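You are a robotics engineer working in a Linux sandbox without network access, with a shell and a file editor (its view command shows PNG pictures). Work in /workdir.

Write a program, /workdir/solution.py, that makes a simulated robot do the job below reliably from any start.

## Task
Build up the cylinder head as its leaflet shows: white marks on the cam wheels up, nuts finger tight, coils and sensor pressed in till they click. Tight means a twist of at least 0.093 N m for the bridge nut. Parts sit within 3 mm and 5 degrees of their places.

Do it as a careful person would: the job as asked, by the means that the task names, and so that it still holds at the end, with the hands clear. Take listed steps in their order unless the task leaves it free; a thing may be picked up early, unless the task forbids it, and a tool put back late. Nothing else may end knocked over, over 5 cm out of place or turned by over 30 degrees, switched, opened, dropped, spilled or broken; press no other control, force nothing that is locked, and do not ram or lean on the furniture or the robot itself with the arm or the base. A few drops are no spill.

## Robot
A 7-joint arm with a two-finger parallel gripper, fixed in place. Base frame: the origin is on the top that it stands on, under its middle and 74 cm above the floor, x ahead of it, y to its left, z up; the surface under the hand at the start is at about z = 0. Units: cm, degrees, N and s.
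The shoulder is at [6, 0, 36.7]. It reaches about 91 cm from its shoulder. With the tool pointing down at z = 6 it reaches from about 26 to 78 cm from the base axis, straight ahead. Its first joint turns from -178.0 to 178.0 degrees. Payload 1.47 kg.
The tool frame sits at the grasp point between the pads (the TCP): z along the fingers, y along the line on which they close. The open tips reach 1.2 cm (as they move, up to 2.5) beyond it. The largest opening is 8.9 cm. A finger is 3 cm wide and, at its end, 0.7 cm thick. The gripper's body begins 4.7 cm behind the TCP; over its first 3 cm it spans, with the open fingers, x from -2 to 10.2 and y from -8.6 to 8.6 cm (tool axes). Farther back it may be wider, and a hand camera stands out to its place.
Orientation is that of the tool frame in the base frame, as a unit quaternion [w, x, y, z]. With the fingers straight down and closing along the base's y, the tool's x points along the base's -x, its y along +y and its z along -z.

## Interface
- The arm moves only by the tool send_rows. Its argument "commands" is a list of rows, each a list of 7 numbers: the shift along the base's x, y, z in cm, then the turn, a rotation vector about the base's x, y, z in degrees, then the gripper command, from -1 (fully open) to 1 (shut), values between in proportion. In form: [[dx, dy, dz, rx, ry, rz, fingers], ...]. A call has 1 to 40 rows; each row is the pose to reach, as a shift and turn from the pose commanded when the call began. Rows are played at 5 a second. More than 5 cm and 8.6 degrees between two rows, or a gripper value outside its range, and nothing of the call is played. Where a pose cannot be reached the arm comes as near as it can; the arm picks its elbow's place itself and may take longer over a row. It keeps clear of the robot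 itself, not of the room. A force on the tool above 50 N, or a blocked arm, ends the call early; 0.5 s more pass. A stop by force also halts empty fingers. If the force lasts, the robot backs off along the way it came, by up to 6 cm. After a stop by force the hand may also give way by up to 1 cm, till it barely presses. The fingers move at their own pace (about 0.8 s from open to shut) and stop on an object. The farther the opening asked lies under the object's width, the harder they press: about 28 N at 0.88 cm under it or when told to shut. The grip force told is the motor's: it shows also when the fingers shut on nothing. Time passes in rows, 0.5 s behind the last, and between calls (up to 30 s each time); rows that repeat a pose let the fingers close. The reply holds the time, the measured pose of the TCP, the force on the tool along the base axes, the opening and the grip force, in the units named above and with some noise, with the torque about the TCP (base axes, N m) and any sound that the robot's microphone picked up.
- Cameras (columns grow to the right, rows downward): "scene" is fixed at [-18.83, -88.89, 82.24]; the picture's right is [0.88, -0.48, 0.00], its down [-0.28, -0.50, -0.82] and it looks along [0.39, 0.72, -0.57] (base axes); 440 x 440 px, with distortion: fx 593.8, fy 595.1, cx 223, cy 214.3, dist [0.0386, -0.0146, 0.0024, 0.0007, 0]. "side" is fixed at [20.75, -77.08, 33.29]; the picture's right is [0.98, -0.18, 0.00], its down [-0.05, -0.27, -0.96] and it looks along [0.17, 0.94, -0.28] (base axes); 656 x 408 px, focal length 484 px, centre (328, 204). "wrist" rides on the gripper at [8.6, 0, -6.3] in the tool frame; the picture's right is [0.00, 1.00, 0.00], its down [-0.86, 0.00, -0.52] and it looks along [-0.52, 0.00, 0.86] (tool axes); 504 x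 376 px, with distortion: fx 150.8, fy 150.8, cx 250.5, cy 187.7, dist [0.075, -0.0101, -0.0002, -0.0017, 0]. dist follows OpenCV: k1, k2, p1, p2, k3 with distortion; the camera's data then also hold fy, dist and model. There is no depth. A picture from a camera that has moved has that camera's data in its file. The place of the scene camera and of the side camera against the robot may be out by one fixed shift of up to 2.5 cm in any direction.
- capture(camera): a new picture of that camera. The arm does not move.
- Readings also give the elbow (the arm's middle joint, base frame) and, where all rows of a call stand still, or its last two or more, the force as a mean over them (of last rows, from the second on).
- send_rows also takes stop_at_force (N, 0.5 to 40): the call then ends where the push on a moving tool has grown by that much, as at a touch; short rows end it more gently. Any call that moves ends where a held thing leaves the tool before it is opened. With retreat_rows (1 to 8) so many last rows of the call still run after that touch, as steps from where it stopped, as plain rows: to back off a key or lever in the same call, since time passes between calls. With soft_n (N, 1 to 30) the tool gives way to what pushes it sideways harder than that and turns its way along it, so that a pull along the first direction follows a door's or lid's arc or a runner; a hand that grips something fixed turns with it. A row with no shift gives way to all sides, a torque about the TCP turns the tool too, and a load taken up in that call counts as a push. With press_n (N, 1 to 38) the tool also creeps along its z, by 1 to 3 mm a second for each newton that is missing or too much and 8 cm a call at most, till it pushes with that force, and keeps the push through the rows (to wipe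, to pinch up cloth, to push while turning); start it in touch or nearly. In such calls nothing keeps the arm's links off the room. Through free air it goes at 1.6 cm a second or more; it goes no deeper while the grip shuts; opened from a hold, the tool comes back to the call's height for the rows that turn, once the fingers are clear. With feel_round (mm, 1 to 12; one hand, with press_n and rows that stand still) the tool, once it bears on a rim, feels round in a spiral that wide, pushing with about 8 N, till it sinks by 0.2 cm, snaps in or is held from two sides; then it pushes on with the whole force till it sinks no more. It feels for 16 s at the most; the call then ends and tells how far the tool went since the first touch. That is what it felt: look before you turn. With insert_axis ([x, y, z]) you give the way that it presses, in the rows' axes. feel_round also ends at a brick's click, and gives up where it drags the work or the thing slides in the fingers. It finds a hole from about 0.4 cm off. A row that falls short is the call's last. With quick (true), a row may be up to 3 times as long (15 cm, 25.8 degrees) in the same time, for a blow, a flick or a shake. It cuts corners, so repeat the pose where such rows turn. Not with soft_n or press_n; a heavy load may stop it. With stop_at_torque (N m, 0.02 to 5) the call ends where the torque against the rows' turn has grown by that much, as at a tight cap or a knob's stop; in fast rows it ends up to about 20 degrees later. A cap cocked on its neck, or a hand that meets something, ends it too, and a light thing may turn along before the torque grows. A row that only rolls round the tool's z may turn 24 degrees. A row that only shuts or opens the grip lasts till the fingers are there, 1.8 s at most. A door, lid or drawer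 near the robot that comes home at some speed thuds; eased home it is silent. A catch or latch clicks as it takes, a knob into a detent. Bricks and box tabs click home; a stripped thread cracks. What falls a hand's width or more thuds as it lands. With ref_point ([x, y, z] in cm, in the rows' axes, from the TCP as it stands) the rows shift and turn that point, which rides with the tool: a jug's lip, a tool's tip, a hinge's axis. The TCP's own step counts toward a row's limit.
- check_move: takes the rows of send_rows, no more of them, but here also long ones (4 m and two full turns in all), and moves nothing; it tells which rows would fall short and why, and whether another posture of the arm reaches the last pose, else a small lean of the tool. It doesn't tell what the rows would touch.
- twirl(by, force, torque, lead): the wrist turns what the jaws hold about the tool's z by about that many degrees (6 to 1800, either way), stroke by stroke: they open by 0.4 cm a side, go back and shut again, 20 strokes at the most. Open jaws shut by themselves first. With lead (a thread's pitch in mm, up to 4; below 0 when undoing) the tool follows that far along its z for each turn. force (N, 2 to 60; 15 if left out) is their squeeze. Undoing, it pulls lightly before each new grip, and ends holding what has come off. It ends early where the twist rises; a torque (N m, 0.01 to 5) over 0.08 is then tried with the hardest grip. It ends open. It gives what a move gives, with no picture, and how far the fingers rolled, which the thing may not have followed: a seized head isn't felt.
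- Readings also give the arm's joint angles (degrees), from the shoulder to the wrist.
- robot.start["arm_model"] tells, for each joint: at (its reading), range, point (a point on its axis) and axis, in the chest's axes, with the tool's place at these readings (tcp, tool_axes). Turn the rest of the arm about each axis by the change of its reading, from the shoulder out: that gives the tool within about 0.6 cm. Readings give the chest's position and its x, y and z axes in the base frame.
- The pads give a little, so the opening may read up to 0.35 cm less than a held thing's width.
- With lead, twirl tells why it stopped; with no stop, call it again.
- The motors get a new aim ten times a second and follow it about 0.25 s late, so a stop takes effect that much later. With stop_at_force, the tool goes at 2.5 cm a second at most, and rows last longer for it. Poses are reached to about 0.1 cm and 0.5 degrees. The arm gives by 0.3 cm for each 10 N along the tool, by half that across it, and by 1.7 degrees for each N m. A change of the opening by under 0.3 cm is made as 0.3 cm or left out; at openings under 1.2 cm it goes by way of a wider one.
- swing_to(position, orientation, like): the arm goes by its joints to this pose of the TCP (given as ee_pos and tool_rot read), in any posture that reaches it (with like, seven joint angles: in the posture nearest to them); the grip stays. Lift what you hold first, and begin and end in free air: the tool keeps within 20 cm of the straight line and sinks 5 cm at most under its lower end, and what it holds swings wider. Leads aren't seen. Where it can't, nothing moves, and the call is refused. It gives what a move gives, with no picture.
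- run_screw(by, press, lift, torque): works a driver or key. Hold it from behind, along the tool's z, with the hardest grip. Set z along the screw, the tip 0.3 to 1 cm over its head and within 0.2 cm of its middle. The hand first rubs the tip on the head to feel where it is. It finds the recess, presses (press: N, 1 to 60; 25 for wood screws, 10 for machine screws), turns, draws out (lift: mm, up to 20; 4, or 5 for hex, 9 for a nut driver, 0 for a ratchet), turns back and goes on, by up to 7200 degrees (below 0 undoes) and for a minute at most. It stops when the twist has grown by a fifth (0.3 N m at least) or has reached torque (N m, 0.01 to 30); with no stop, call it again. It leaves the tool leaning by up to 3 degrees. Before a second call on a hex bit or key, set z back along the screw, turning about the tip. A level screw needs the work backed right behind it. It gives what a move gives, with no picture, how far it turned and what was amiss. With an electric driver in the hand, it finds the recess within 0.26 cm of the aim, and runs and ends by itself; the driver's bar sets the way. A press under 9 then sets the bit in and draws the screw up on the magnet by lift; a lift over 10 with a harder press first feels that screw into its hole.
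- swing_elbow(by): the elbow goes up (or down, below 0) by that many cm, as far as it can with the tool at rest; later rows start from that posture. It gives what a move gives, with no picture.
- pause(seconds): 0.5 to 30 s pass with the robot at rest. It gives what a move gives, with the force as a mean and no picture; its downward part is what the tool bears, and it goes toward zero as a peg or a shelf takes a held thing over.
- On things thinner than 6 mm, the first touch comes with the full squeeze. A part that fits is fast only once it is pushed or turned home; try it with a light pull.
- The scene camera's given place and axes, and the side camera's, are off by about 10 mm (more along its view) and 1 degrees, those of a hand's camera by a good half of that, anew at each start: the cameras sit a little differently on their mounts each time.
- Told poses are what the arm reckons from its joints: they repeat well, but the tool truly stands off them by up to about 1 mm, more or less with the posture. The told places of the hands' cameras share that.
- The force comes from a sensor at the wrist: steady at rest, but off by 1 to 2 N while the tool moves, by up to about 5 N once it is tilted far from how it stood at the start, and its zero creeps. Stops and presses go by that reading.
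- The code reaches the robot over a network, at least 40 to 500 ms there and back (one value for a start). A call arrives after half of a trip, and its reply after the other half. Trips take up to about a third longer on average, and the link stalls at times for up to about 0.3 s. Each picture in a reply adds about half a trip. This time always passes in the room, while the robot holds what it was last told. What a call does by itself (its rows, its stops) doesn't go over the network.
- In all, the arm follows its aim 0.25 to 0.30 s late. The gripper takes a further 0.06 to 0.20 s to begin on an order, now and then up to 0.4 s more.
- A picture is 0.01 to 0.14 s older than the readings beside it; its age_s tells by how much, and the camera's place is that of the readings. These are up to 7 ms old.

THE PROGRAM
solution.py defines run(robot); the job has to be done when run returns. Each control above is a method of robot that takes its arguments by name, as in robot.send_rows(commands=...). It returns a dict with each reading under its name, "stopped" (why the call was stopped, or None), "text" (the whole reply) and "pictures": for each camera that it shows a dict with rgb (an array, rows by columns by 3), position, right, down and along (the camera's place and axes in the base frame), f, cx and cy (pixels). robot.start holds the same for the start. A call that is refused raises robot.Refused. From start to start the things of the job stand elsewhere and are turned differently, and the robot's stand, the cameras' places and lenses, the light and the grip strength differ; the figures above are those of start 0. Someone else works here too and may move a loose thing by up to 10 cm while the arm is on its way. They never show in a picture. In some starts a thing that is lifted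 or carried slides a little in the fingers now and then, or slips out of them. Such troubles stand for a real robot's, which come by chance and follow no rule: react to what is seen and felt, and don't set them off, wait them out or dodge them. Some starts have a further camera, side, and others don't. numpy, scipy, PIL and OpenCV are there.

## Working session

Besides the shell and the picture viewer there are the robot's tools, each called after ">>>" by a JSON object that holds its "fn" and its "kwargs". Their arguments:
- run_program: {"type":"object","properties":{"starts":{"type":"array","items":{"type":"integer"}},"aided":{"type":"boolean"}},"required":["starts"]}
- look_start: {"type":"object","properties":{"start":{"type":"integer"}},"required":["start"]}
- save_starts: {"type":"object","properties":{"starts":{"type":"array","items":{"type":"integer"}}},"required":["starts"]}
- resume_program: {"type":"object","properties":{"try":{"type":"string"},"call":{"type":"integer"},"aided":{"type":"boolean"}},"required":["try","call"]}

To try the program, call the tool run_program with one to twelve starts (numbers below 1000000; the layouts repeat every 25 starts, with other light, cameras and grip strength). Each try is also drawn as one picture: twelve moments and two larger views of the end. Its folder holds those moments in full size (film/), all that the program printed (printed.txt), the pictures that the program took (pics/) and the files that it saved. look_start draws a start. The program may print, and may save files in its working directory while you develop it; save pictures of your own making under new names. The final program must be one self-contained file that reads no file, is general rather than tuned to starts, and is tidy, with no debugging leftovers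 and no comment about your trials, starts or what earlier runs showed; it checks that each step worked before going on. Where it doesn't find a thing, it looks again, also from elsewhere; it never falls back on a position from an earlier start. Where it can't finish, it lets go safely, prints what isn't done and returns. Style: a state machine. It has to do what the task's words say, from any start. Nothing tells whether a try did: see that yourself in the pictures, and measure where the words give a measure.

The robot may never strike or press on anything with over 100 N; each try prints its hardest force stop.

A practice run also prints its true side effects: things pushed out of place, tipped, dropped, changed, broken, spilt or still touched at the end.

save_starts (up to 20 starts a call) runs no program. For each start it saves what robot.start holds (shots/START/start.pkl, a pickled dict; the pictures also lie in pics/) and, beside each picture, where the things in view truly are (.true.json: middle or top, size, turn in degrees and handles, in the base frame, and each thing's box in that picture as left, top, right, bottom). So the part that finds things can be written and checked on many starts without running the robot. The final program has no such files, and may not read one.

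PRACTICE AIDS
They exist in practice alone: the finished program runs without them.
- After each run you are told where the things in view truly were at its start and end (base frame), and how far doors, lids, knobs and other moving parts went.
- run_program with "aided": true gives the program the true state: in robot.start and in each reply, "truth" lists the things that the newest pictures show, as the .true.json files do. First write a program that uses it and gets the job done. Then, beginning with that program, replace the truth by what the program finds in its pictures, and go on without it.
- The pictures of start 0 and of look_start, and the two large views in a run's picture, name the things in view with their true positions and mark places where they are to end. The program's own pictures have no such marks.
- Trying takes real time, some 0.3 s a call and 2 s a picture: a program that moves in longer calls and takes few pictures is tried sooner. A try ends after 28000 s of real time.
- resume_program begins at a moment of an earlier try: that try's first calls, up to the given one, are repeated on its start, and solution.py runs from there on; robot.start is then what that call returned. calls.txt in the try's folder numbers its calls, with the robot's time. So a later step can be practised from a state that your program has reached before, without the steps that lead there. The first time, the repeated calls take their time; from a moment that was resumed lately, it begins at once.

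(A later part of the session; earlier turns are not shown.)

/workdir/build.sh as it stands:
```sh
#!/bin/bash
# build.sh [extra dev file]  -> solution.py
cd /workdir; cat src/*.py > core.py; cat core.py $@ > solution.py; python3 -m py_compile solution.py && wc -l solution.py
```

>>> {"fn": "run_program", "kwargs": {"starts": [1]}}

```text
start 1: the program ran to its end; ended at 109 s after 69 calls; force stops 0; side effects: none; picture: runs/018_start1/film.png
truly, at the start (base frame, cm): cylinder head middle [31.7, 4.0, 6.3], turned -91.0 degrees; bucket tappet middle [26.9, -14.3, 1.3], turned 76.0 degrees; bucket tappet middle [31.1, -25.6, 1.3], turned 17.0 degrees; bucket tappet middle [18.6, -40.6, 1.3], turned -94.0 degrees; bucket tappet middle [7.3, -45.1, 1.3], turned 30.0 degrees; bucket tappet middle [35.4, -19.5, 1.3], turned 69.0 degrees; bucket tappet middle [53.2, -34.1, 1.3], turned 49.0 degrees; bucket tappet middle [26.8, -50.1, 1.3], turned 172.0 degrees; bucket tappet middle [36.5, -48.9, 1.3], turned -63.0 degrees; inlet camshaft middle [31.3, 36.7, 4.0], turned -76.0 degrees; exhaust camshaft middle [40.2, 38.8, 4.0], turned -76.0 degrees; bearing bridge middle [8.0, 25.5, 1.1], turned -94.0 degrees; bearing bridge middle [7.1, 37.1, 1.1], turned -59.0 degrees; bridge nut middle [46.7, -48.3, 0.7], turned -170.0 degrees; bridge nut middle [43.3, -12.3, 0.7], turned 89.0 degrees; bridge nut middle [44.1, -19.7, 0.7], turned 157.0 degrees
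truly, at the end (base frame, cm): cylinder head middle [31.7, 4.0, 6.3], turned -91.0 degrees; bucket tappet middle [26.9, -14.3, 1.3], turned 76.0 degrees; bucket tappet middle [31.1, -25.6, 1.3], turned 17.0 degrees; bucket tappet middle [18.6, -40.6, 1.3], turned -94.0 degrees; bucket tappet middle [7.3, -45.1, 1.3], turned 30.0 degrees; bucket tappet middle [35.4, -19.5, 1.3], turned 69.0 degrees; bucket tappet middle [53.2, -34.1, 1.3], turned 49.0 degrees; bucket tappet middle [26.8, -50.1, 1.3], turned 172.0 degrees; bucket tappet middle [36.5, -48.9, 1.3], turned -63.0 degrees; inlet camshaft middle [31.3, 36.7, 4.0], turned -76.0 degrees; exhaust camshaft middle [40.2, 38.8, 4.0], turned -76.0 degrees; bearing bridge middle [8.0, 25.5, 1.1], turned -94.0 degrees; bearing bridge middle [7.1, 37.1, 1.1], turned -59.0 degrees; bridge nut middle [46.7, -48.3, 0.7], turned -170.0 degrees; bridge nut middle [43.3, -12.3, 0.7], turned 89.0 degrees; bridge nut middle [44.1, -19.7, 0.7], turned 157.0 degrees
 [  70.  -15.    0.  135.    0.   60. -110.] -> [  66.  -15.    4.  135.    1.   60. -111.] [19. 36. 31.]  7.1
 [ 89.   4.   0. 134.   0.  42. -90.] -> [ 80.   4.   9. 134.  -1.  42. -89.] [ 7. 44. 21.]  2.5
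  1/2 [ 64.  -6. -20. 144.  82.   0. -76.] -> [ 62.  -6. -19. 144.  82.   0. -76.] [46. 28. 29.]  4.3
  2/2 [ 38. -17. -40. 153. 163. -42. -62.] -> [ 39. -18. -40. 154. 162. -42. -60.] [25. -4. 21.]  3.5
again [ 38. -17. -40. 153. 163. -42. -62.] -> [ 39. -17. -41. 153. 163. -42. -61.] [25. -4. 21.]  2.7
back [ 89.   4.   0. 134.   0.  42. -90.] -> [ 80.   4.   9. 134.  -1.  42. -89.] [ 7. 44. 21.]  5.0
direct [ 38. -17. -40. 153. 163. -42. -62.] -> [ 37. -17. -39. 153. 163. -42. -62.] [25. -4. 21.]  5.7
back [ 89.   4.   0. 134.   0.  42. -90.] -> [ 85.   4.   4. 134.  -1.  42. -90.] [ 7. 44. 21.]  5.1
  1/5 [ 79.  -0.  -8. 138.  33.  25. -84.] -> [ 73.  -0.  -2. 138.  33.  25. -84.] [20. 47. 25.]  2.7
  2/5 [ 69.  -4. -16. 142.  65.   8. -79.] -> [ 63.  -4. -10. 142.  67.   9. -80.] [39. 38. 29.]  3.3
  3/5 [ 58.  -9. -24. 145.  98.  -8. -73.] -> [ 52.  -9. -18. 146.  94.  -8. -69.] [49. 17. 28.]  3.3
  4/5 [ 48. -13. -32. 149. 130. -25. -68.] -> [ 51. -13. -34. 150. 128. -26. -64.] [40. -2. 23.]  2.6
  5/5 [ 38. -17. -40. 153. 163. -42. -62.] -> [ 39. -18. -40. 153. 162. -42. -61.] [25. -4. 21.]  2.6
  1/3 [ 55. -10. -27. 147. 109. -14. -71.] -> [ 52. -10. -23. 147. 109. -13. -72.] [48.  9. 26.]  3.8
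  2/3 [ 72.  -3. -13. 140.  54.  14. -81.] -> [ 64.  -3.  -5. 140.  55.  14. -81.] [33. 43. 28.]  3.0
  3/3 [ 89.   4.   0. 134.   0.  42. -90.] -> [ 76.   4.  13. 134.  -1.  42. -89.] [ 7. 44. 21.]  3.0
 [ 20. -20.   0. 140.   0.  60. -62.] -> [ 20. -20.  -0. 140.  -0.  60. -62.] [40. 12. 31.]  3.0
direct [ 20. -20.   0. 140. 165. -60. -62.] -> [ 20. -20.   1. 140. 165. -60. -62.] [28.  1. 32.]  5.1
 [ 20. -20.   0. 140.   0.  60. -62.] -> [ 20. -20.   0. 140.   0.  60. -62.] [40. 12. 31.]  5.2
  1/3 [ 20. -20.   0. 140.  55.  20. -62.] -> [ 21. -20.  -1. 140.  54.  20. -61.] [53. 18. 42.]  3.0
  2/3 [ 20. -20.   0. 140. 110. -20. -62.] -> [ 20. -20.   0. 140. 109. -20. -61.] [52.  1. 41.]  3.0
  3/3 [ 20. -20.   0. 140. 165. -60. -62.] -> [ 22. -20.  -1. 140. 164. -60. -61.] [28.  1. 32.]  3.0
 [ 20. -20.   0. 140. 165. -60. -62.] -> [ 22. -20.  -1. 140. 164. -60. -61.] [28.  1. 32.]  1.9
```

```bash
cd /workdir && ./build.sh dev/log.py >/dev/null; grep -n -B6 -A3 "stopped" runs/017_start9/log.txt | cut -c1-230 | head -60; head -8 runs/017_start9/log.txt | cut -c1-200
```

```text
38-  hand now 215 0.64 0.90 [-0.37 -0.03 0.16] -4.60 2.75 T[0.01 -0.15 -0.19]
39-  head 0.81 [-0.03 -0.09 -0.08] T[0.07 -0.02 0.05]
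40-  hand now 219 0.76 0.95 [0.10 0.01 0.02] 6.15 2.75 T[0.08 0.26 -0.04]
41-  head 0.68 [-0.01 -0.11 -0.00] T[0.07 -0.02 0.05]
42-  lowered True 0.94 [-0.80 -0.70 1.50] 2.75
43-  pressed {} 0.94 [0.06 0.05] [-2.30 -2.20 6.50] None
44:    stopped send_rows 228 stopped in row 6: it sank and bears again, or is held from two sides; the commanded pose is now the measured one [32.1 30.8 9.67] 2.75
45:  pressed {'feel_round': 5} -0.04 [-0.10 -0.30] [-0.70 -0.20 1.60] stopped in row 6: it sank and bears again, or is held from two sides; the commanded pose is now the measured one
46-CHECK #231 t424 cpu44 m212
47-  head 0.78 [-0.04 -0.08 -0.10] T[0.07 -0.02 0.05]
48-  check 0.96 [0.01 0.01 -0.04] [0.00 0.00 -0.00] T[0.09 0.08 0.00]
--
145-  shut 2.75 2.80 [-0.03 -0.02 -0.05] [-2.10 -2.40 3.70]
146-  hand ref 477 0.85 0.83 [0.01 0.00 -0.01] 0.07 2.75 T[-0.04 -0.03 -0.18]
147-CARRY #480 t806 cpu51 m212
148-  hand now 482 0.83 0.85 [-0.04 -0.00 0.01] -1.59 2.75 T[-0.05 -0.01 -0.22]
149-SET_DOWN #486 t815 cpu51 m212
150-  hand now 490 0.77 0.92 [-0.18 -0.03 0.12] -3.41 2.75 T[-0.01 0.08 -0.13]
151:  down [-0.07 -0.04 0.19] stopped in row 11: the force on the tool changed by as much as was asked; the commanded pose now lies on the row's line, as far along as the tool got
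152-CHOOSE #500 t841 cpu51 m212
153-  plan 7 tappet [-0.54 44.5 1.30]  1.23 w 2.80 lean 0 0
154-PICK #500 t841 cpu51 m212
--
368-  shut 1.92 2.00 [-0.05 0.00 0.02] [-1.30 -1.10 3.70]
369-  hand ref 1005 0.64 0.65 [-0.15 -0.00 0.15] -1.18 1.92 
370-CARRY #1008 t2285 cpu66 m212
371-  hand now 1010 0.70 0.69 [-0.09 -0.00 0.09] -0.76 1.92 
372-SET_DOWN #1013 t2293 cpu66 m212
373-  hand now 1017 0.65 0.67 [-0.11 -0.00 0.11] -0.92 1.92 
374:  down [0.03 -0.03 0.24] stopped in row 9: the force on the tool changed by as much as was asked; the commanded pose now lies on the row's line, as far along as the tool got
375-CHOOSE #1027 t2318 cpu66 m212
376-  plan 17 coil [6.88 44.5 1.35]  3.08 w 3.00 lean 27 60
377-PICK #1027 t2318 cpu66 m212
SURVEY #0 t0 cpu0 m86
head 0.24 [28.5 23.3] -90.20 [0.28 0.01 -1.50] [0.24 0.14 0.13]
! survey: the head could not be measured
RECOVER #52 t82 cpu7 m162
SURVEY #52 t82 cpu7 m162
head 0.77 [27.9 25.0] -89.89 [0.50 0.06 -1.05] [-0.82 0.80 -0.38]
  scene 26 tap:0.89 coi:0.85 cam:0.71 inl:0.72 exh:0.69 sen:0.69 coi:0.75 bri:0.80 tap:0.87 nut:0.84
CHOOSE #140 t237 cpu42 m212
```

```bash
cd /workdir && for s in 5 9; do echo "== $s"; awk '/plan 16/{p=1} p' runs/017_start$s/log.txt | grep -v "^[A-Z_]* #\|confirm\|no free" | cut -c1-170 | head -42; done
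```

```text
== 5
  plan 16 coil [40.2 -22.4 1.42]  2.45 w 3.00 lean 27 60
  shut 3.00 3.00 [0.00 0.03 0.03] [-0.10 0.50 1.10]
  hand ref 934 0.65 0.67 [0.03 0.00 -0.03] -0.45 3.00 
  hand now 939 0.54 0.56 [0.04 0.02 -0.03] -0.58 3.00 
  hand now 945 0.55 0.55 [0.01 -0.02 -0.00] 0.06 3.00 
  head 0.50 [-0.14 0.12 -0.16] T[-0.11 -0.02 0.05]
  hand now 949 0.54 0.55 [0.02 -0.01 0.00] -0.06 3.00 
  head 0.45 [-0.02 -0.00 -0.12] T[-0.11 -0.02 0.05]
  lowered True 0.27 [-3.60 0.20 -1.00] 3.00
  top -0.45 [-0.10 0.10 0.70]
    ['heard: snap'] send_rows 967
  push 18 [0.15 0.29 -0.60] [-0.40 0.00 1.30] True
  head 0.55 [-0.07 0.00 -0.18] T[-0.11 -0.02 0.05]
  check 0.62 [0.00 -0.02 0.30] [0.00 0.00 -0.00] 
  plan 17 coil [57.5 -5.06 1.33] STAGE 4.56 w 2.00 lean 2 3
  shut 1.95 2.00 [-0.04 0.02 -0.00] [0.00 0.80 0.50]
  hand ref 991 0.59 0.62 [-0.01 0.00 0.01] -0.41 1.95 
  hand now 996 0.54 0.58 [-0.06 -0.00 0.05] -0.85 1.95 
  hand now 1004 0.55 0.61 [-0.12 0.01 0.12] -1.47 1.95 
  down [0.08 -0.01 0.59] stopped in row 7: the force on the tool changed by as much as was asked; the commanded pose now lies on the row's line, as far along as the tool 
  plan 17 coil [11.83 61.1 1.35]  3.06 w 3.00 lean 27 60
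  shut 3.00 3.00 [0.01 0.03 0.02] [0.00 0.40 0.70]
  hand ref 1033 0.64 0.64 [-0.01 0.00 0.01] 0.29 3.00 
  hand now 1038 0.65 0.65 [-0.01 0.01 -0.00] 0.20 2.97 
  hand now 1043 0.57 0.56 [-0.03 0.04 0.01] 0.49 2.97 
  head 0.50 [-0.06 0.25 -0.00] T[-0.11 -0.02 0.05]
  hand now 1047 0.53 0.50 [-0.04 0.02 0.03] 0.93 2.97 
  head 0.48 [-0.07 0.11 -0.11] T[-0.11 -0.02 0.05]
  lowered True 3.75 [-2.30 -0.30 -4.10] 2.97
  pressed {} 2.04 [-0.03 -0.04] [-2.80 -2.40 -2.70] None
  pressed {'feel_round': 5} 0.20 [0.13 -0.14] [-2.70 0.20 3.00] None
  top -0.46 [-0.20 0.60 0.30]
  push 18 [0.13 0.13 -0.46] [-0.10 0.40 1.60] False
    ['heard: snap'] send_rows 1068
  push 32 [0.21 0.24 -0.57] [-0.40 -0.10 1.90] True
  head 0.52 [-0.08 0.01 -0.27] T[-0.11 -0.02 0.05]
  check 0.67 [0.04 0.01 0.36] [0.00 0.00 -0.00] 
  plan 18 sensor [1.94 43.6 1.30]  3.91 w 2.60 lean 15 75
  shut 2.55 2.60 [0.00 -0.01 0.02] [-0.70 0.30 0.50]
  hand ref 1092 0.67 0.71 [-0.26 0.00 0.22] -0.77 2.55 
  hand now 1097 0.54 0.62 [-0.33 0.01 0.26] -1.32 2.55 
  hand now 1100 0.55 0.65 [-0.39 0.01 0.32] -1.77 2.55 
== 9
  plan 16 coil [54.2 -16.46 1.34]  2.86 w 3.00 lean 27 60
  shut 3.00 3.00 [0.02 0.00 0.04] [0.20 -0.80 0.60]
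  hand ref 946 0.61 0.64 [0.01 0.01 -0.02] -0.08 3.00 
  hand now 951 0.63 0.66 [0.00 0.00 -0.00] 0.01 3.00 
  hand now 956 0.70 0.69 [-0.02 -0.02 0.00] 0.31 3.00 
  head 0.62 [0.04 0.08 -0.16] T[-0.03 -0.02 0.05]
  hand now 960 0.68 0.68 [-0.02 0.00 0.01] 0.37 3.00 
  head 0.59 [-0.04 0.06 -0.03] T[-0.03 -0.02 0.05]
  lowered True 3.78 [-3.00 -2.60 0.20] 3.00
  pressed {} 3.17 [-0.04 0.04] [-3.60 -2.40 0.30] None
  pressed {'feel_round': 5} 0.14 [-0.09 0.11] [-0.80 -2.80 9.20] None
  top -0.47 [-0.10 -0.30 1.40]
  push 18 [0.25 0.34 -0.44] [-0.80 -0.90 3.70] False
  push 32 [0.32 0.36 -0.47] [0.10 -0.60 4.00] False
    ['heard: snap'] send_rows 982
  push None [0.56 0.62 -0.64] [-7.70 -12.30 46.1] True
  head 0.71 [-0.03 -0.05 -0.21] T[-0.03 -0.02 0.05]
  check 0.75 [-0.01 0.01 0.24] [0.00 0.00 -0.00] 
  plan 17 coil [42.2 8.15 1.34] STAGE 4.58 w 2.00 lean 3 3
  shut 1.92 2.00 [-0.05 0.00 0.02] [-1.30 -1.10 3.70]
  hand ref 1005 0.64 0.65 [-0.15 -0.00 0.15] -1.18 1.92 
  hand now 1010 0.70 0.69 [-0.09 -0.00 0.09] -0.76 1.92 
  hand now 1017 0.65 0.67 [-0.11 -0.00 0.11] -0.92 1.92 
  down [0.03 -0.03 0.24] stopped in row 9: the force on the tool changed by as much as was asked; the commanded pose now lies on the row's line, as far along as the tool 
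  plan 17 coil [6.88 44.5 1.35]  3.08 w 3.00 lean 27 60
  shut 2.97 3.00 [-0.05 -0.07 0.02] [-0.20 -0.40 -0.20]
  hand ref 1046 0.67 0.66 [-0.02 0.00 0.01] 0.30 2.97 
  hand now 1051 0.73 0.74 [-0.02 0.01 0.01] 0.45 2.97 
  hand now 1056 0.72 0.71 [-0.03 0.00 0.02] 0.80 2.97 
  head 0.69 [-0.08 0.25 -0.10] T[-0.03 -0.02 0.05]
  hand now 1060 0.68 0.70 [-0.02 0.01 0.01] 0.52 2.97 
  head 0.62 [0.02 0.25 -0.02] T[-0.03 -0.02 0.05]
  lowered True 3.75 [-1.80 -2.50 0.50] 2.92
  pressed {} 3.26 [-0.12 0.03] [-2.80 -2.60 0.10] None
  pressed {'feel_round': 5} 0.14 [-0.37 -0.33] [0.40 5.50 6.40] None
  top -0.45 [-0.80 -0.30 1.00]
  push 18 [0.29 0.22 -0.46] [-0.40 -0.40 1.80] False
    ['heard: snap'] send_rows 1081
  push 32 [0.50 0.40 -0.56] [-2.20 -1.00 2.90] True
  head 0.66 [-0.08 0.05 -0.19] T[-0.03 -0.02 0.05]
  check 0.81 [-0.01 0.02 0.35] [0.00 0.00 0.00] 
  plan drag sensor [18.59 12.64 1.24] [4.95 -4.95 0.00] 35
```

```bash
cd /workdir; ls; wc -l src/*.py dev/log.py; cat build.sh; cat src/00_head.py src/10_geometry.py src/20_robot.py
```

```text
__pycache__
build.sh
core.py
dev
pics
runs
shots
solution.py
src
start0
v
    21 src/00_head.py
   211 src/10_geometry.py
   130 src/20_robot.py
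   232 src/30_things.py
   125 src/40_view.py
   116 src/50_fit.py
   188 src/55_search.py
   117 src/60_paths.py
   226 src/62_grips.py
    62 src/63_scene.py
   153 src/64_plans.py
    46 src/65_viewpoints.py
   127 src/70_arm.py
   414 src/80_job.py
    73 dev/log.py
  2241 total
#!/bin/bash
# build.sh [extra dev file]  -> solution.py
cd /workdir; cat src/*.py > core.py; cat core.py $@ > solution.py; python3 -m py_compile solution.py && wc -l solution.py
"""Builds up a cylinder head as its leaflet shows.

The job is a state machine (see Job). It surveys the bench with the wrist camera, measures the head and
the camera's mounting, and then fits the parts in the leaflet's order. Each part is looked at again before
it is gripped, is checked in the fingers and at its seat, and is set down and gripped anew where the first
grip does not allow fitting it. Units: cm, degrees, N.
"""
import heapq
import itertools
import re
from contextlib import suppress
from dataclasses import dataclass, field, replace
from enum import Enum, auto
from functools import cached_property, lru_cache

import cv2
import numpy as np
from scipy.spatial import ConvexHull
from scipy.spatial.transform import Rotation

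X, Y, Z = np.eye(3)


# ---------------------------------------------------------------------------------------------------------
# Poses (4 x 4 matrices, or stacks of them) and solids
# ---------------------------------------------------------------------------------------------------------

def shift(x=0.0, y=0.0, z=0.0):
    x, y, z = np.broadcast_arrays(x, y, z)
    pose = np.tile(np.eye(4), x.shape + (1, 1))
    pose[..., :3, 3] = np.stack([x, y, z], -1)
    return pose


def turn(axis, degrees=1.0):
    """A turn about an axis through the origin; the axis's length scales the angle."""
    vector = np.radians(degrees)[..., None] * np.asarray(axis, float)
    pose = np.tile(np.eye(4), vector.shape[:-1] + (1, 1))
    pose[..., :3, :3] = Rotation.from_rotvec(vector.reshape(-1, 3)).as_matrix().reshape(pose[..., :3, :3].shape)
    return pose


def inverse(pose):
    return np.linalg.inv(pose)


def apply(pose, points):
    return np.asarray(points, float) @ np.swapaxes(pose[..., :3, :3], -1, -2) + (
        pose[..., None, :3, 3] if np.ndim(points) > 1 else pose[..., :3, 3])


def moved(pose, offset):
    """The pose shifted along the base axes."""
    return shift(*np.moveaxis(np.asarray(offset, float), -1, 0)) @ pose


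def turn_between(start, end):
    """Rotation vector, in degrees about the base axes, that leads from one pose to the other."""
    return Rotation.from_matrix(end[..., :3, :3] @ np.swapaxes(start[..., :3, :3], -1, -2)).as_rotvec(degrees=True)


def blend(start, end, shares):
    """Poses on the straight way between two poses."""
    shares = np.asarray(shares, float)
    poses = turn(turn_between(start, end), shares) @ start
    poses[..., :3, 3] = start[:3, 3] + shares[..., None] * (end[:3, 3] - start[:3, 3])
    return poses


def length(vectors):
    return np.linalg.norm(vectors, axis=-1)


def unit(vectors):
    return vectors / np.maximum(length(vectors), 1e-9)[..., None]


def wrap(degrees, period=360.0):
    return (degrees + period / 2) % period - period / 2


def heading(vector):
    return np.degrees(np.arctan2(vector[..., 1], vector[..., 0]))


def angle_between(a, b):
    return np.degrees(np.arccos(np.clip(np.sum(unit(a) * unit(b), -1), -1, 1)))


def spread(low, high, step):
    """Evenly spaced values from low to high, at most a step apart."""
    if high - low < 1e-6:
        return np.array([(low + high) / 2])
    return np.linspace(low, high, int(np.ceil((high - low) / step - 1e-6)) + 1)


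def product(*axes):
    """All combinations of the given values, as one flat array for each axis."""
    return [values.ravel() for values in np.meshgrid(*axes, indexing="ij")]


@dataclass
class Solid:
    """A box, or a cylinder round its own z axis, centred on its pose."""
    pose: np.ndarray
    half: np.ndarray
    round: bool = False

    def at(self, pose):
        return Solid(pose @ self.pose, self.half, self.round)

    def grown(self, margin):
        return Solid(self.pose, self.half + margin, self.round)

    def local(self, points):
        return (points - self.pose[:3, 3]) @ self.pose[:3, :3]

    def distance(self, points):
        """Signed distance of the points from the surface."""
        local = np.abs(self.local(points))
        if self.round:
            over = [np.hypot(local[..., 0], local[..., 1]) - self.half[0], local[..., 2] - self.half[2]]
        else:
            over = [local[..., k] - self.half[k] for k in range(3)]
        return np.sqrt(sum(np.maximum(o, 0) ** 2 for o in over)) + np.minimum(np.maximum.reduce(over), 0)

    def entry(self, eye, rays):
        """How many of its own lengths each ray from the eye goes till it meets the solid; infinite if it misses."""
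        start, way = self.local(eye), rays @ self.pose[:3, :3] + 1e-9
        near, far = -(np.copysign(self.half, way) + start) / way, (np.copysign(self.half, way) - start) / way
        enter, leave = np.maximum.reduce(near.T), np.minimum.reduce(far.T)
        if self.round:
            a, b = way[:, 0] ** 2 + way[:, 1] ** 2, way[:, :2] @ start[:2]
            root = np.sqrt(np.maximum(b * b - a * (start[:2] @ start[:2] - self.half[0] ** 2), 0))
            enter, leave = np.maximum(enter, (-b - root) / a), np.minimum(leave, (-b + root) / a)
        return np.where((enter < leave) & (leave > 0), enter, np.inf)

    def edges(self, eye, step):
        """Points on the edges, and on a cylinder's outline as the eye sees it, and the edges' directions there."""
        def inner(half):
            return spread(-half, half, step / 2 if half < step else step)[1:-1]

        if self.round:
            radius, eye = self.half[0], self.local(eye)
            count = max(16, int(2 * np.pi * radius / step))
            rim, rim_z = product(np.arange(count) * 2 * np.pi / count, np.unique([-self.half[2], self.half[2]]))
            opening = np.arccos(min(radius / length(eye[:2] + 1e-9), 1.0))
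            side, side_z = product(np.arctan2(eye[1], eye[0]) + np.array([-opening, opening]), inner(self.half[2]))
            angle = np.r_[rim, side]
            points = np.stack([radius * np.cos(angle), radius * np.sin(angle), np.r_[rim_z, side_z]], -1)
            ways = np.r_[np.cross(Z, points[:len(rim)]) / radius, np.tile(Z, (len(side), 1))]
        else:
            lines = [np.stack(product(*[inner(h) if k == axis else np.unique([-h, h]) for k, h in enumerate(self.half)]), -1)
                     for axis in range(3)]
            points, ways = np.concatenate(lines), np.repeat(np.eye(3), [len(line) for line in lines], 0)
        return apply(self.pose, points), ways @ self.pose[:3, :3].T

    def balls(self, largest=1.5):
        """Rows of (x, y, z, radius): balls that line the solid from within."""
        radius = min(self.half.min(), largest)
        inner = self.half - radius
        if self.round:
            count = max(1, int(np.ceil(2 * np.pi * inner[0] / (1.2 * radius))))
            angle, z = product(np.arange(count) * 2 * np.pi / count, spread(-inner[2], inner[2], 1.2 * radius))
            centres = np.stack([inner[0] * np.cos(angle), inner[0] * np.sin(angle), z], -1)
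        else:
            centres = np.stack(product(*[spread(-h, h, 1.4 * radius) for h in inner]), -1)
            centres = centres[(np.abs(centres) > inner - 1e-6).any(-1)]
        return np.c_[apply(self.pose, centres), np.full(len(centres), radius)]


def box(xs, ys, zs):
    spans = np.array([xs, ys, zs], float)
    return Solid(shift(*spans.mean(1)), np.abs(spans[:, 1] - spans[:, 0]) / 2)


def cylinder(radius, zs, x=0.0, y=0.0):
    return Solid(shift(x, y, np.mean(zs)), np.array([radius, radius, abs(zs[1] - zs[0]) / 2]), True)


def circle(radius, z, x=0.0, y=0.0):
    return cylinder(radius, (z, z), x, y)


def rod(radius, xs, y=0.0, z=0.0):
    return cylinder(radius, xs).at(shift(0, y, z) @ turn(Y, 90.0))


def lattice(xs=0.0, ys=0.0, zs=0.0):
    return np.stack(product(xs, ys, zs), -1).astype(float)


def ring(radius, z, count=8):
    return apply(turn(Z, np.arange(count) * 360.0 / count), [radius, 0, z])


def placed(solids, pose):
    return [solid.at(pose) for solid in solids]


def hidden(eye, points, solids):
    """Which of the points lie behind a solid, as the eye sees them."""
    covered = np.zeros(len(points), bool)
    if len(points) and solids:
        rays = points - eye
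        middles, sizes = np.array([s.pose[:3, 3] for s in solids]) - eye, length(np.array([s.half for s in solids]))
        nearest = np.clip(middles @ rays.T / np.sum(rays ** 2, 1), 0, 1)[..., None] * rays
        for k in np.flatnonzero(length(nearest - middles[:, None]).min(1) < sizes):
            covered |= solids[k].entry(eye, rays) < 1
    return covered


def balls_of(solids):
    return np.concatenate([solid.balls() for solid in solids])


def clearance(centres, radii, solids, enough=6.0):
    """For each set of balls (last but one axis), the least gap to the solids; gaps over `enough` are cut off."""
    flat = centres.reshape(-1, 3)
    radii = np.broadcast_to(radii, centres.shape[:-1]).ravel()
    gaps = np.full(len(flat), float(enough))
    reach = enough + radii.max()
    low, high = flat.min(0) - reach, flat.max(0) + reach
    for solid in solids:
        middle, extent = solid.pose[:3, 3], np.abs(solid.pose[:3, :3]) @ solid.half
        if (middle + extent < low).any() or (middle - extent > high).any():
            continue
        near = np.flatnonzero(np.abs(flat[:, 2] - middle[2]) < extent[2] + reach)
        for axis in (0, 1):
            near = near[np.abs(flat[near, axis] - middle[axis]) < extent[axis] + reach]
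        gaps[near] = np.minimum(gaps[near], solid.distance(flat[near]) - radii[near])
    return gaps.reshape(centres.shape[:-1]).min(-1)


# ---------------------------------------------------------------------------------------------------------
# The robot's shape and kinematics
# ---------------------------------------------------------------------------------------------------------

SHOULDER = np.array([6.0, 0.0, 36.7])
UPPER_ARM = np.array([5.25, 0.0, 29.3])
FOREARM = np.array([-7.75, 0.0, 34.25])
WRIST_TO_TCP = np.array([-7.6, 0.0, 24.68])
JOINT_AXES = (Z, Y, Z, Y, Z, Y, Z)
JOINT_LIMITS = np.array([[-175, 175], [-116, 118], [-175, 175], [-3, 181], [-175, 175], [-95, 178], [-175, 175]])
FULL_GAP = 8.9
POINTING_DOWN = turn(X, 180.0)
CAMERA_MOUNT = shift(8.6, 0, -6.3) @ turn(Y, -31.1) @ turn(Z, 90.0)

BENCH = box((-150, 150), (-150, 150), (-5, 0))
STAND = [box((-13.6, 13.6), (-13.1, 22.1), (7, 10)), cylinder(11.2, (0, 7)), cylinder(3.2, (10, 150), -10, 17),
         cylinder(7.0, (10, 27), 6), cylinder(6.4, (27, 42), 6)]

# Balls (x, y, z, radius) on the links, by the number of the joint that carries them.
LINK_BALLS = {
    1: [(0, 0, 0, 5.6), (0, 5, 0, 5.6), (0, 9, 0, 5.4)],
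    2: [(0, 9.5, 5, 4.8), (0, 9, 11.5, 4.8), (0, 4.5, 12, 4.8), (0, 0, 12, 4.8), (0, 0, 18, 4.8), (1.5, 0, 24, 5)],
    4: [(0, 0, 0, 5.2), (0, -4, 0, 5), (0, -8, 0, 4.8), (-4, -8, 1, 4.4), (-7.75, -7, 3, 4.4), (-7.75, -3, 6, 4.4),
        (-7.75, 0, 10, 4.4), (-7.75, 0, 16, 4.4)],
    5: [(0, 0, -13, 4.2), (0, -4, -10, 4.2), (0, -7.5, -6, 4), (0, -8, 0, 4), (0, -4, 0, 4)],
    6: [(0, 0, 0, 4.2), (-4, 0, 0, 4), (-7.6, 0, -0.5, 4), (-7.6, 0, 3, 4), (-7.6, 0, 6.5, 4)],
}


def tip_reach(gap):
    """How far the finger tips stand beyond the TCP at this opening."""
    return float(np.interp(gap, [0, 0.9, 1.8, 3.1, 4.5, 5.6, 6.7, 7.8, 8.9],
                           [2.45, 2.5, 2.53, 2.48, 2.38, 2.2, 1.96, 1.65, 1.23]))


@lru_cache(maxsize=None)
def finger_solids(gap):
    tip, face = tip_reach(gap), gap / 2
    elbow_y, elbow_z = np.interp(gap, [0, 2.2, 8.9], [4.5, 5.3, 7.8]), np.interp(gap, [0, 2.2, 8.9], [-4.9, -5.3, -7.5])
    link = np.array([0, elbow_y - face - 1.2, elbow_z - tip + 4.8])
    one = [box((-1.55, 1.55), (face, face + 0.7), (tip - 4.3, tip)),
           box((-1.0, 1.0), (face + 0.3, face + 1.3), (tip - 4.3, tip - 1.3)),
           box((-1.3, 1.3), (face, face + 1.9), (tip - 5.6, tip - 4.0)),
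           box((-1.1, 1.1), (-0.6, length(link) + 0.9), (-0.8, 0.8)).at(
               shift(0, face + 1.2, tip - 4.8) @ turn(X, np.degrees(np.arctan2(link[2], link[1]))))]
    return one + [solid.at(turn(Z, 180.0)) for solid in one]


PALM = [box((-2.6, 2.6), (-5.3, 5.3), (-10, -4.7)), box((-3.7, 3.7), (-5.3, 5.3), (-16.3, -9.5)),
        box((-5.8, -3.0), (-1.4, 1.4), (-12.7, -8.1))]
CAMERA_BODY = [box((-1.8, 1.8), (-1.6, 1.6), (-2.9, 0.3)).at(CAMERA_MOUNT),
               box((0, 6.5), (-0.6, 0.6), (-0.6, 0.6)).at(shift(3.3, 0, -12.9) @ turn(Y, -37.0))]


@lru_cache(maxsize=None)
def finger_balls(gap):
    """Balls on the two finger tips and balls on the rest of the hand, in the tool frame."""
    fingers = balls_of(finger_solids(gap))
    tips = fingers[:, 2] > tip_reach(gap) - 3.0
    corners = lattice(BOTH * 1.55, np.outer(BOTH, gap / 2 + np.array([0, 0.7])).ravel(), tip_reach(gap))
    return np.r_[fingers[tips], np.c_[corners, np.zeros(8)]], np.concatenate([fingers[~tips], balls_of(PALM + CAMERA_BODY)])


def link_frames(joints):
    """The frames behind each of the seven joints; the last one is the tool's."""
    offsets = (SHOULDER, 0 * X, 0 * X, UPPER_ARM, FOREARM, 0 * X, WRIST_TO_TCP)
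    frames, frame = [], np.eye(4)
    for k in range(7):
        frame = frame @ shift(*offsets[k]) @ turn(JOINT_AXES[k], joints[..., k] + (180.0 if k == 6 else 0.0))
        frames.append(frame)
    return frames


def tool_pose(joints):
    return link_frames(np.asarray(joints, float))[-1]


def postures(tools, rolls):
    """All joint solutions for the tool poses (n) at the given angles of the last joint (m), as (n, 4 m, 7).

    Solutions that do not exist are NaN.
    """
    hand = tools[:, None, :3, :3] @ turn(Z, 180.0 - rolls)[:, :3, :3]
    reach = tools[:, None, :3, 3] - hand @ WRIST_TO_TCP - SHOULDER
    upper, fore = length(UPPER_ARM), length(FOREARM)
    stretched = np.arctan2(UPPER_ARM[0], UPPER_ARM[2]) - np.arctan2(FOREARM[0], FOREARM[2])
    seen = np.einsum("nmij,nmi->nmj", hand, reach)
    found = []
    with np.errstate(invalid="ignore"):
        q4 = stretched + np.arccos((length(reach) ** 2 - upper ** 2 - fore ** 2) / (2 * upper * fore))
        along = UPPER_ARM[0] * np.sin(q4) + UPPER_ARM[2] * np.cos(q4) + FOREARM[2]
        opening = np.arccos(along / np.hypot(seen[..., 0], seen[..., 2]))
        for side in (1, -1):
            q6 = side * opening - np.arctan2(seen[..., 0], seen[..., 2])
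            q5 = np.pi - np.arctan2(seen[..., 1], np.cos(q6) * seen[..., 0] + np.sin(q6) * seen[..., 2])
            c4, s4, c5, s5, c6, s6 = (f(q) for q in (q4, q5, q6) for f in (np.cos, np.sin))
            up = np.stack([c6 * c5 * -s4 - s6 * c4, s5 * s4, s6 * c5 * -s4 + c6 * c4], -1)
            across = np.stack([c6 * s5, c5, s6 * s5], -1)
            up, across = (np.einsum("nmij,nmj->nmi", hand, vector) for vector in (up, across))
            q1, q2 = np.arctan2(up[..., 1], up[..., 0]), np.arccos(np.clip(up[..., 2], -1, 1))
            q3 = np.arctan2(across[..., 2], -np.cross(across, up)[..., 2])
            for a, b, c in ((q1, q2, q3), (q1 + np.pi, -q2, q3 + np.pi)):
                found.append(np.stack([a, b, c, q4, q5, q6, np.radians(rolls) + 0 * q4], -1))
    joints = np.degrees(np.concatenate(found, 1))
    joints[..., [0, 2, 4, 5]] = wrap(joints[..., [0, 2, 4, 5]])
    return joints


def limit_margin(joints):
    return np.minimum(joints - JOINT_LIMITS[:, 0], JOINT_LIMITS[:, 1] - joints).min(-1)


def posture_cost(joints):
    """Low for postures with the elbow up and room left in each joint; infinite for impossible ones."""
    margin = limit_margin(joints)
    swivel = np.abs(np.sin(np.radians(joints[..., 1])) * np.sin(np.radians(joints[..., 2])))
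    cost = (np.abs(joints[..., 2]) / 150 + 1.5 * swivel + np.abs(joints[..., 4]) / 150
            + np.maximum(12 - margin, 0) / 8 + np.maximum(np.abs(joints[..., 6]) - 130, 0) / 60
            + np.maximum(55 - joints[..., 3], 0) / 15)
    return np.where((margin > 2) & (joints[..., 3] > 33), cost, np.inf)


def arm_balls(joints):
    """Centres (..., n, 3) and radii (n) of the balls on the links, and the joint that carries each."""
    frames = link_frames(joints)
    centres = [apply(frames[k - 1], np.array(balls)[:, :3]) for k, balls in LINK_BALLS.items()]
    radii, carriers = np.array([(ball[3], k) for k, balls in LINK_BALLS.items() for ball in balls]).T
    return np.concatenate(centres, -2), radii, carriers
```

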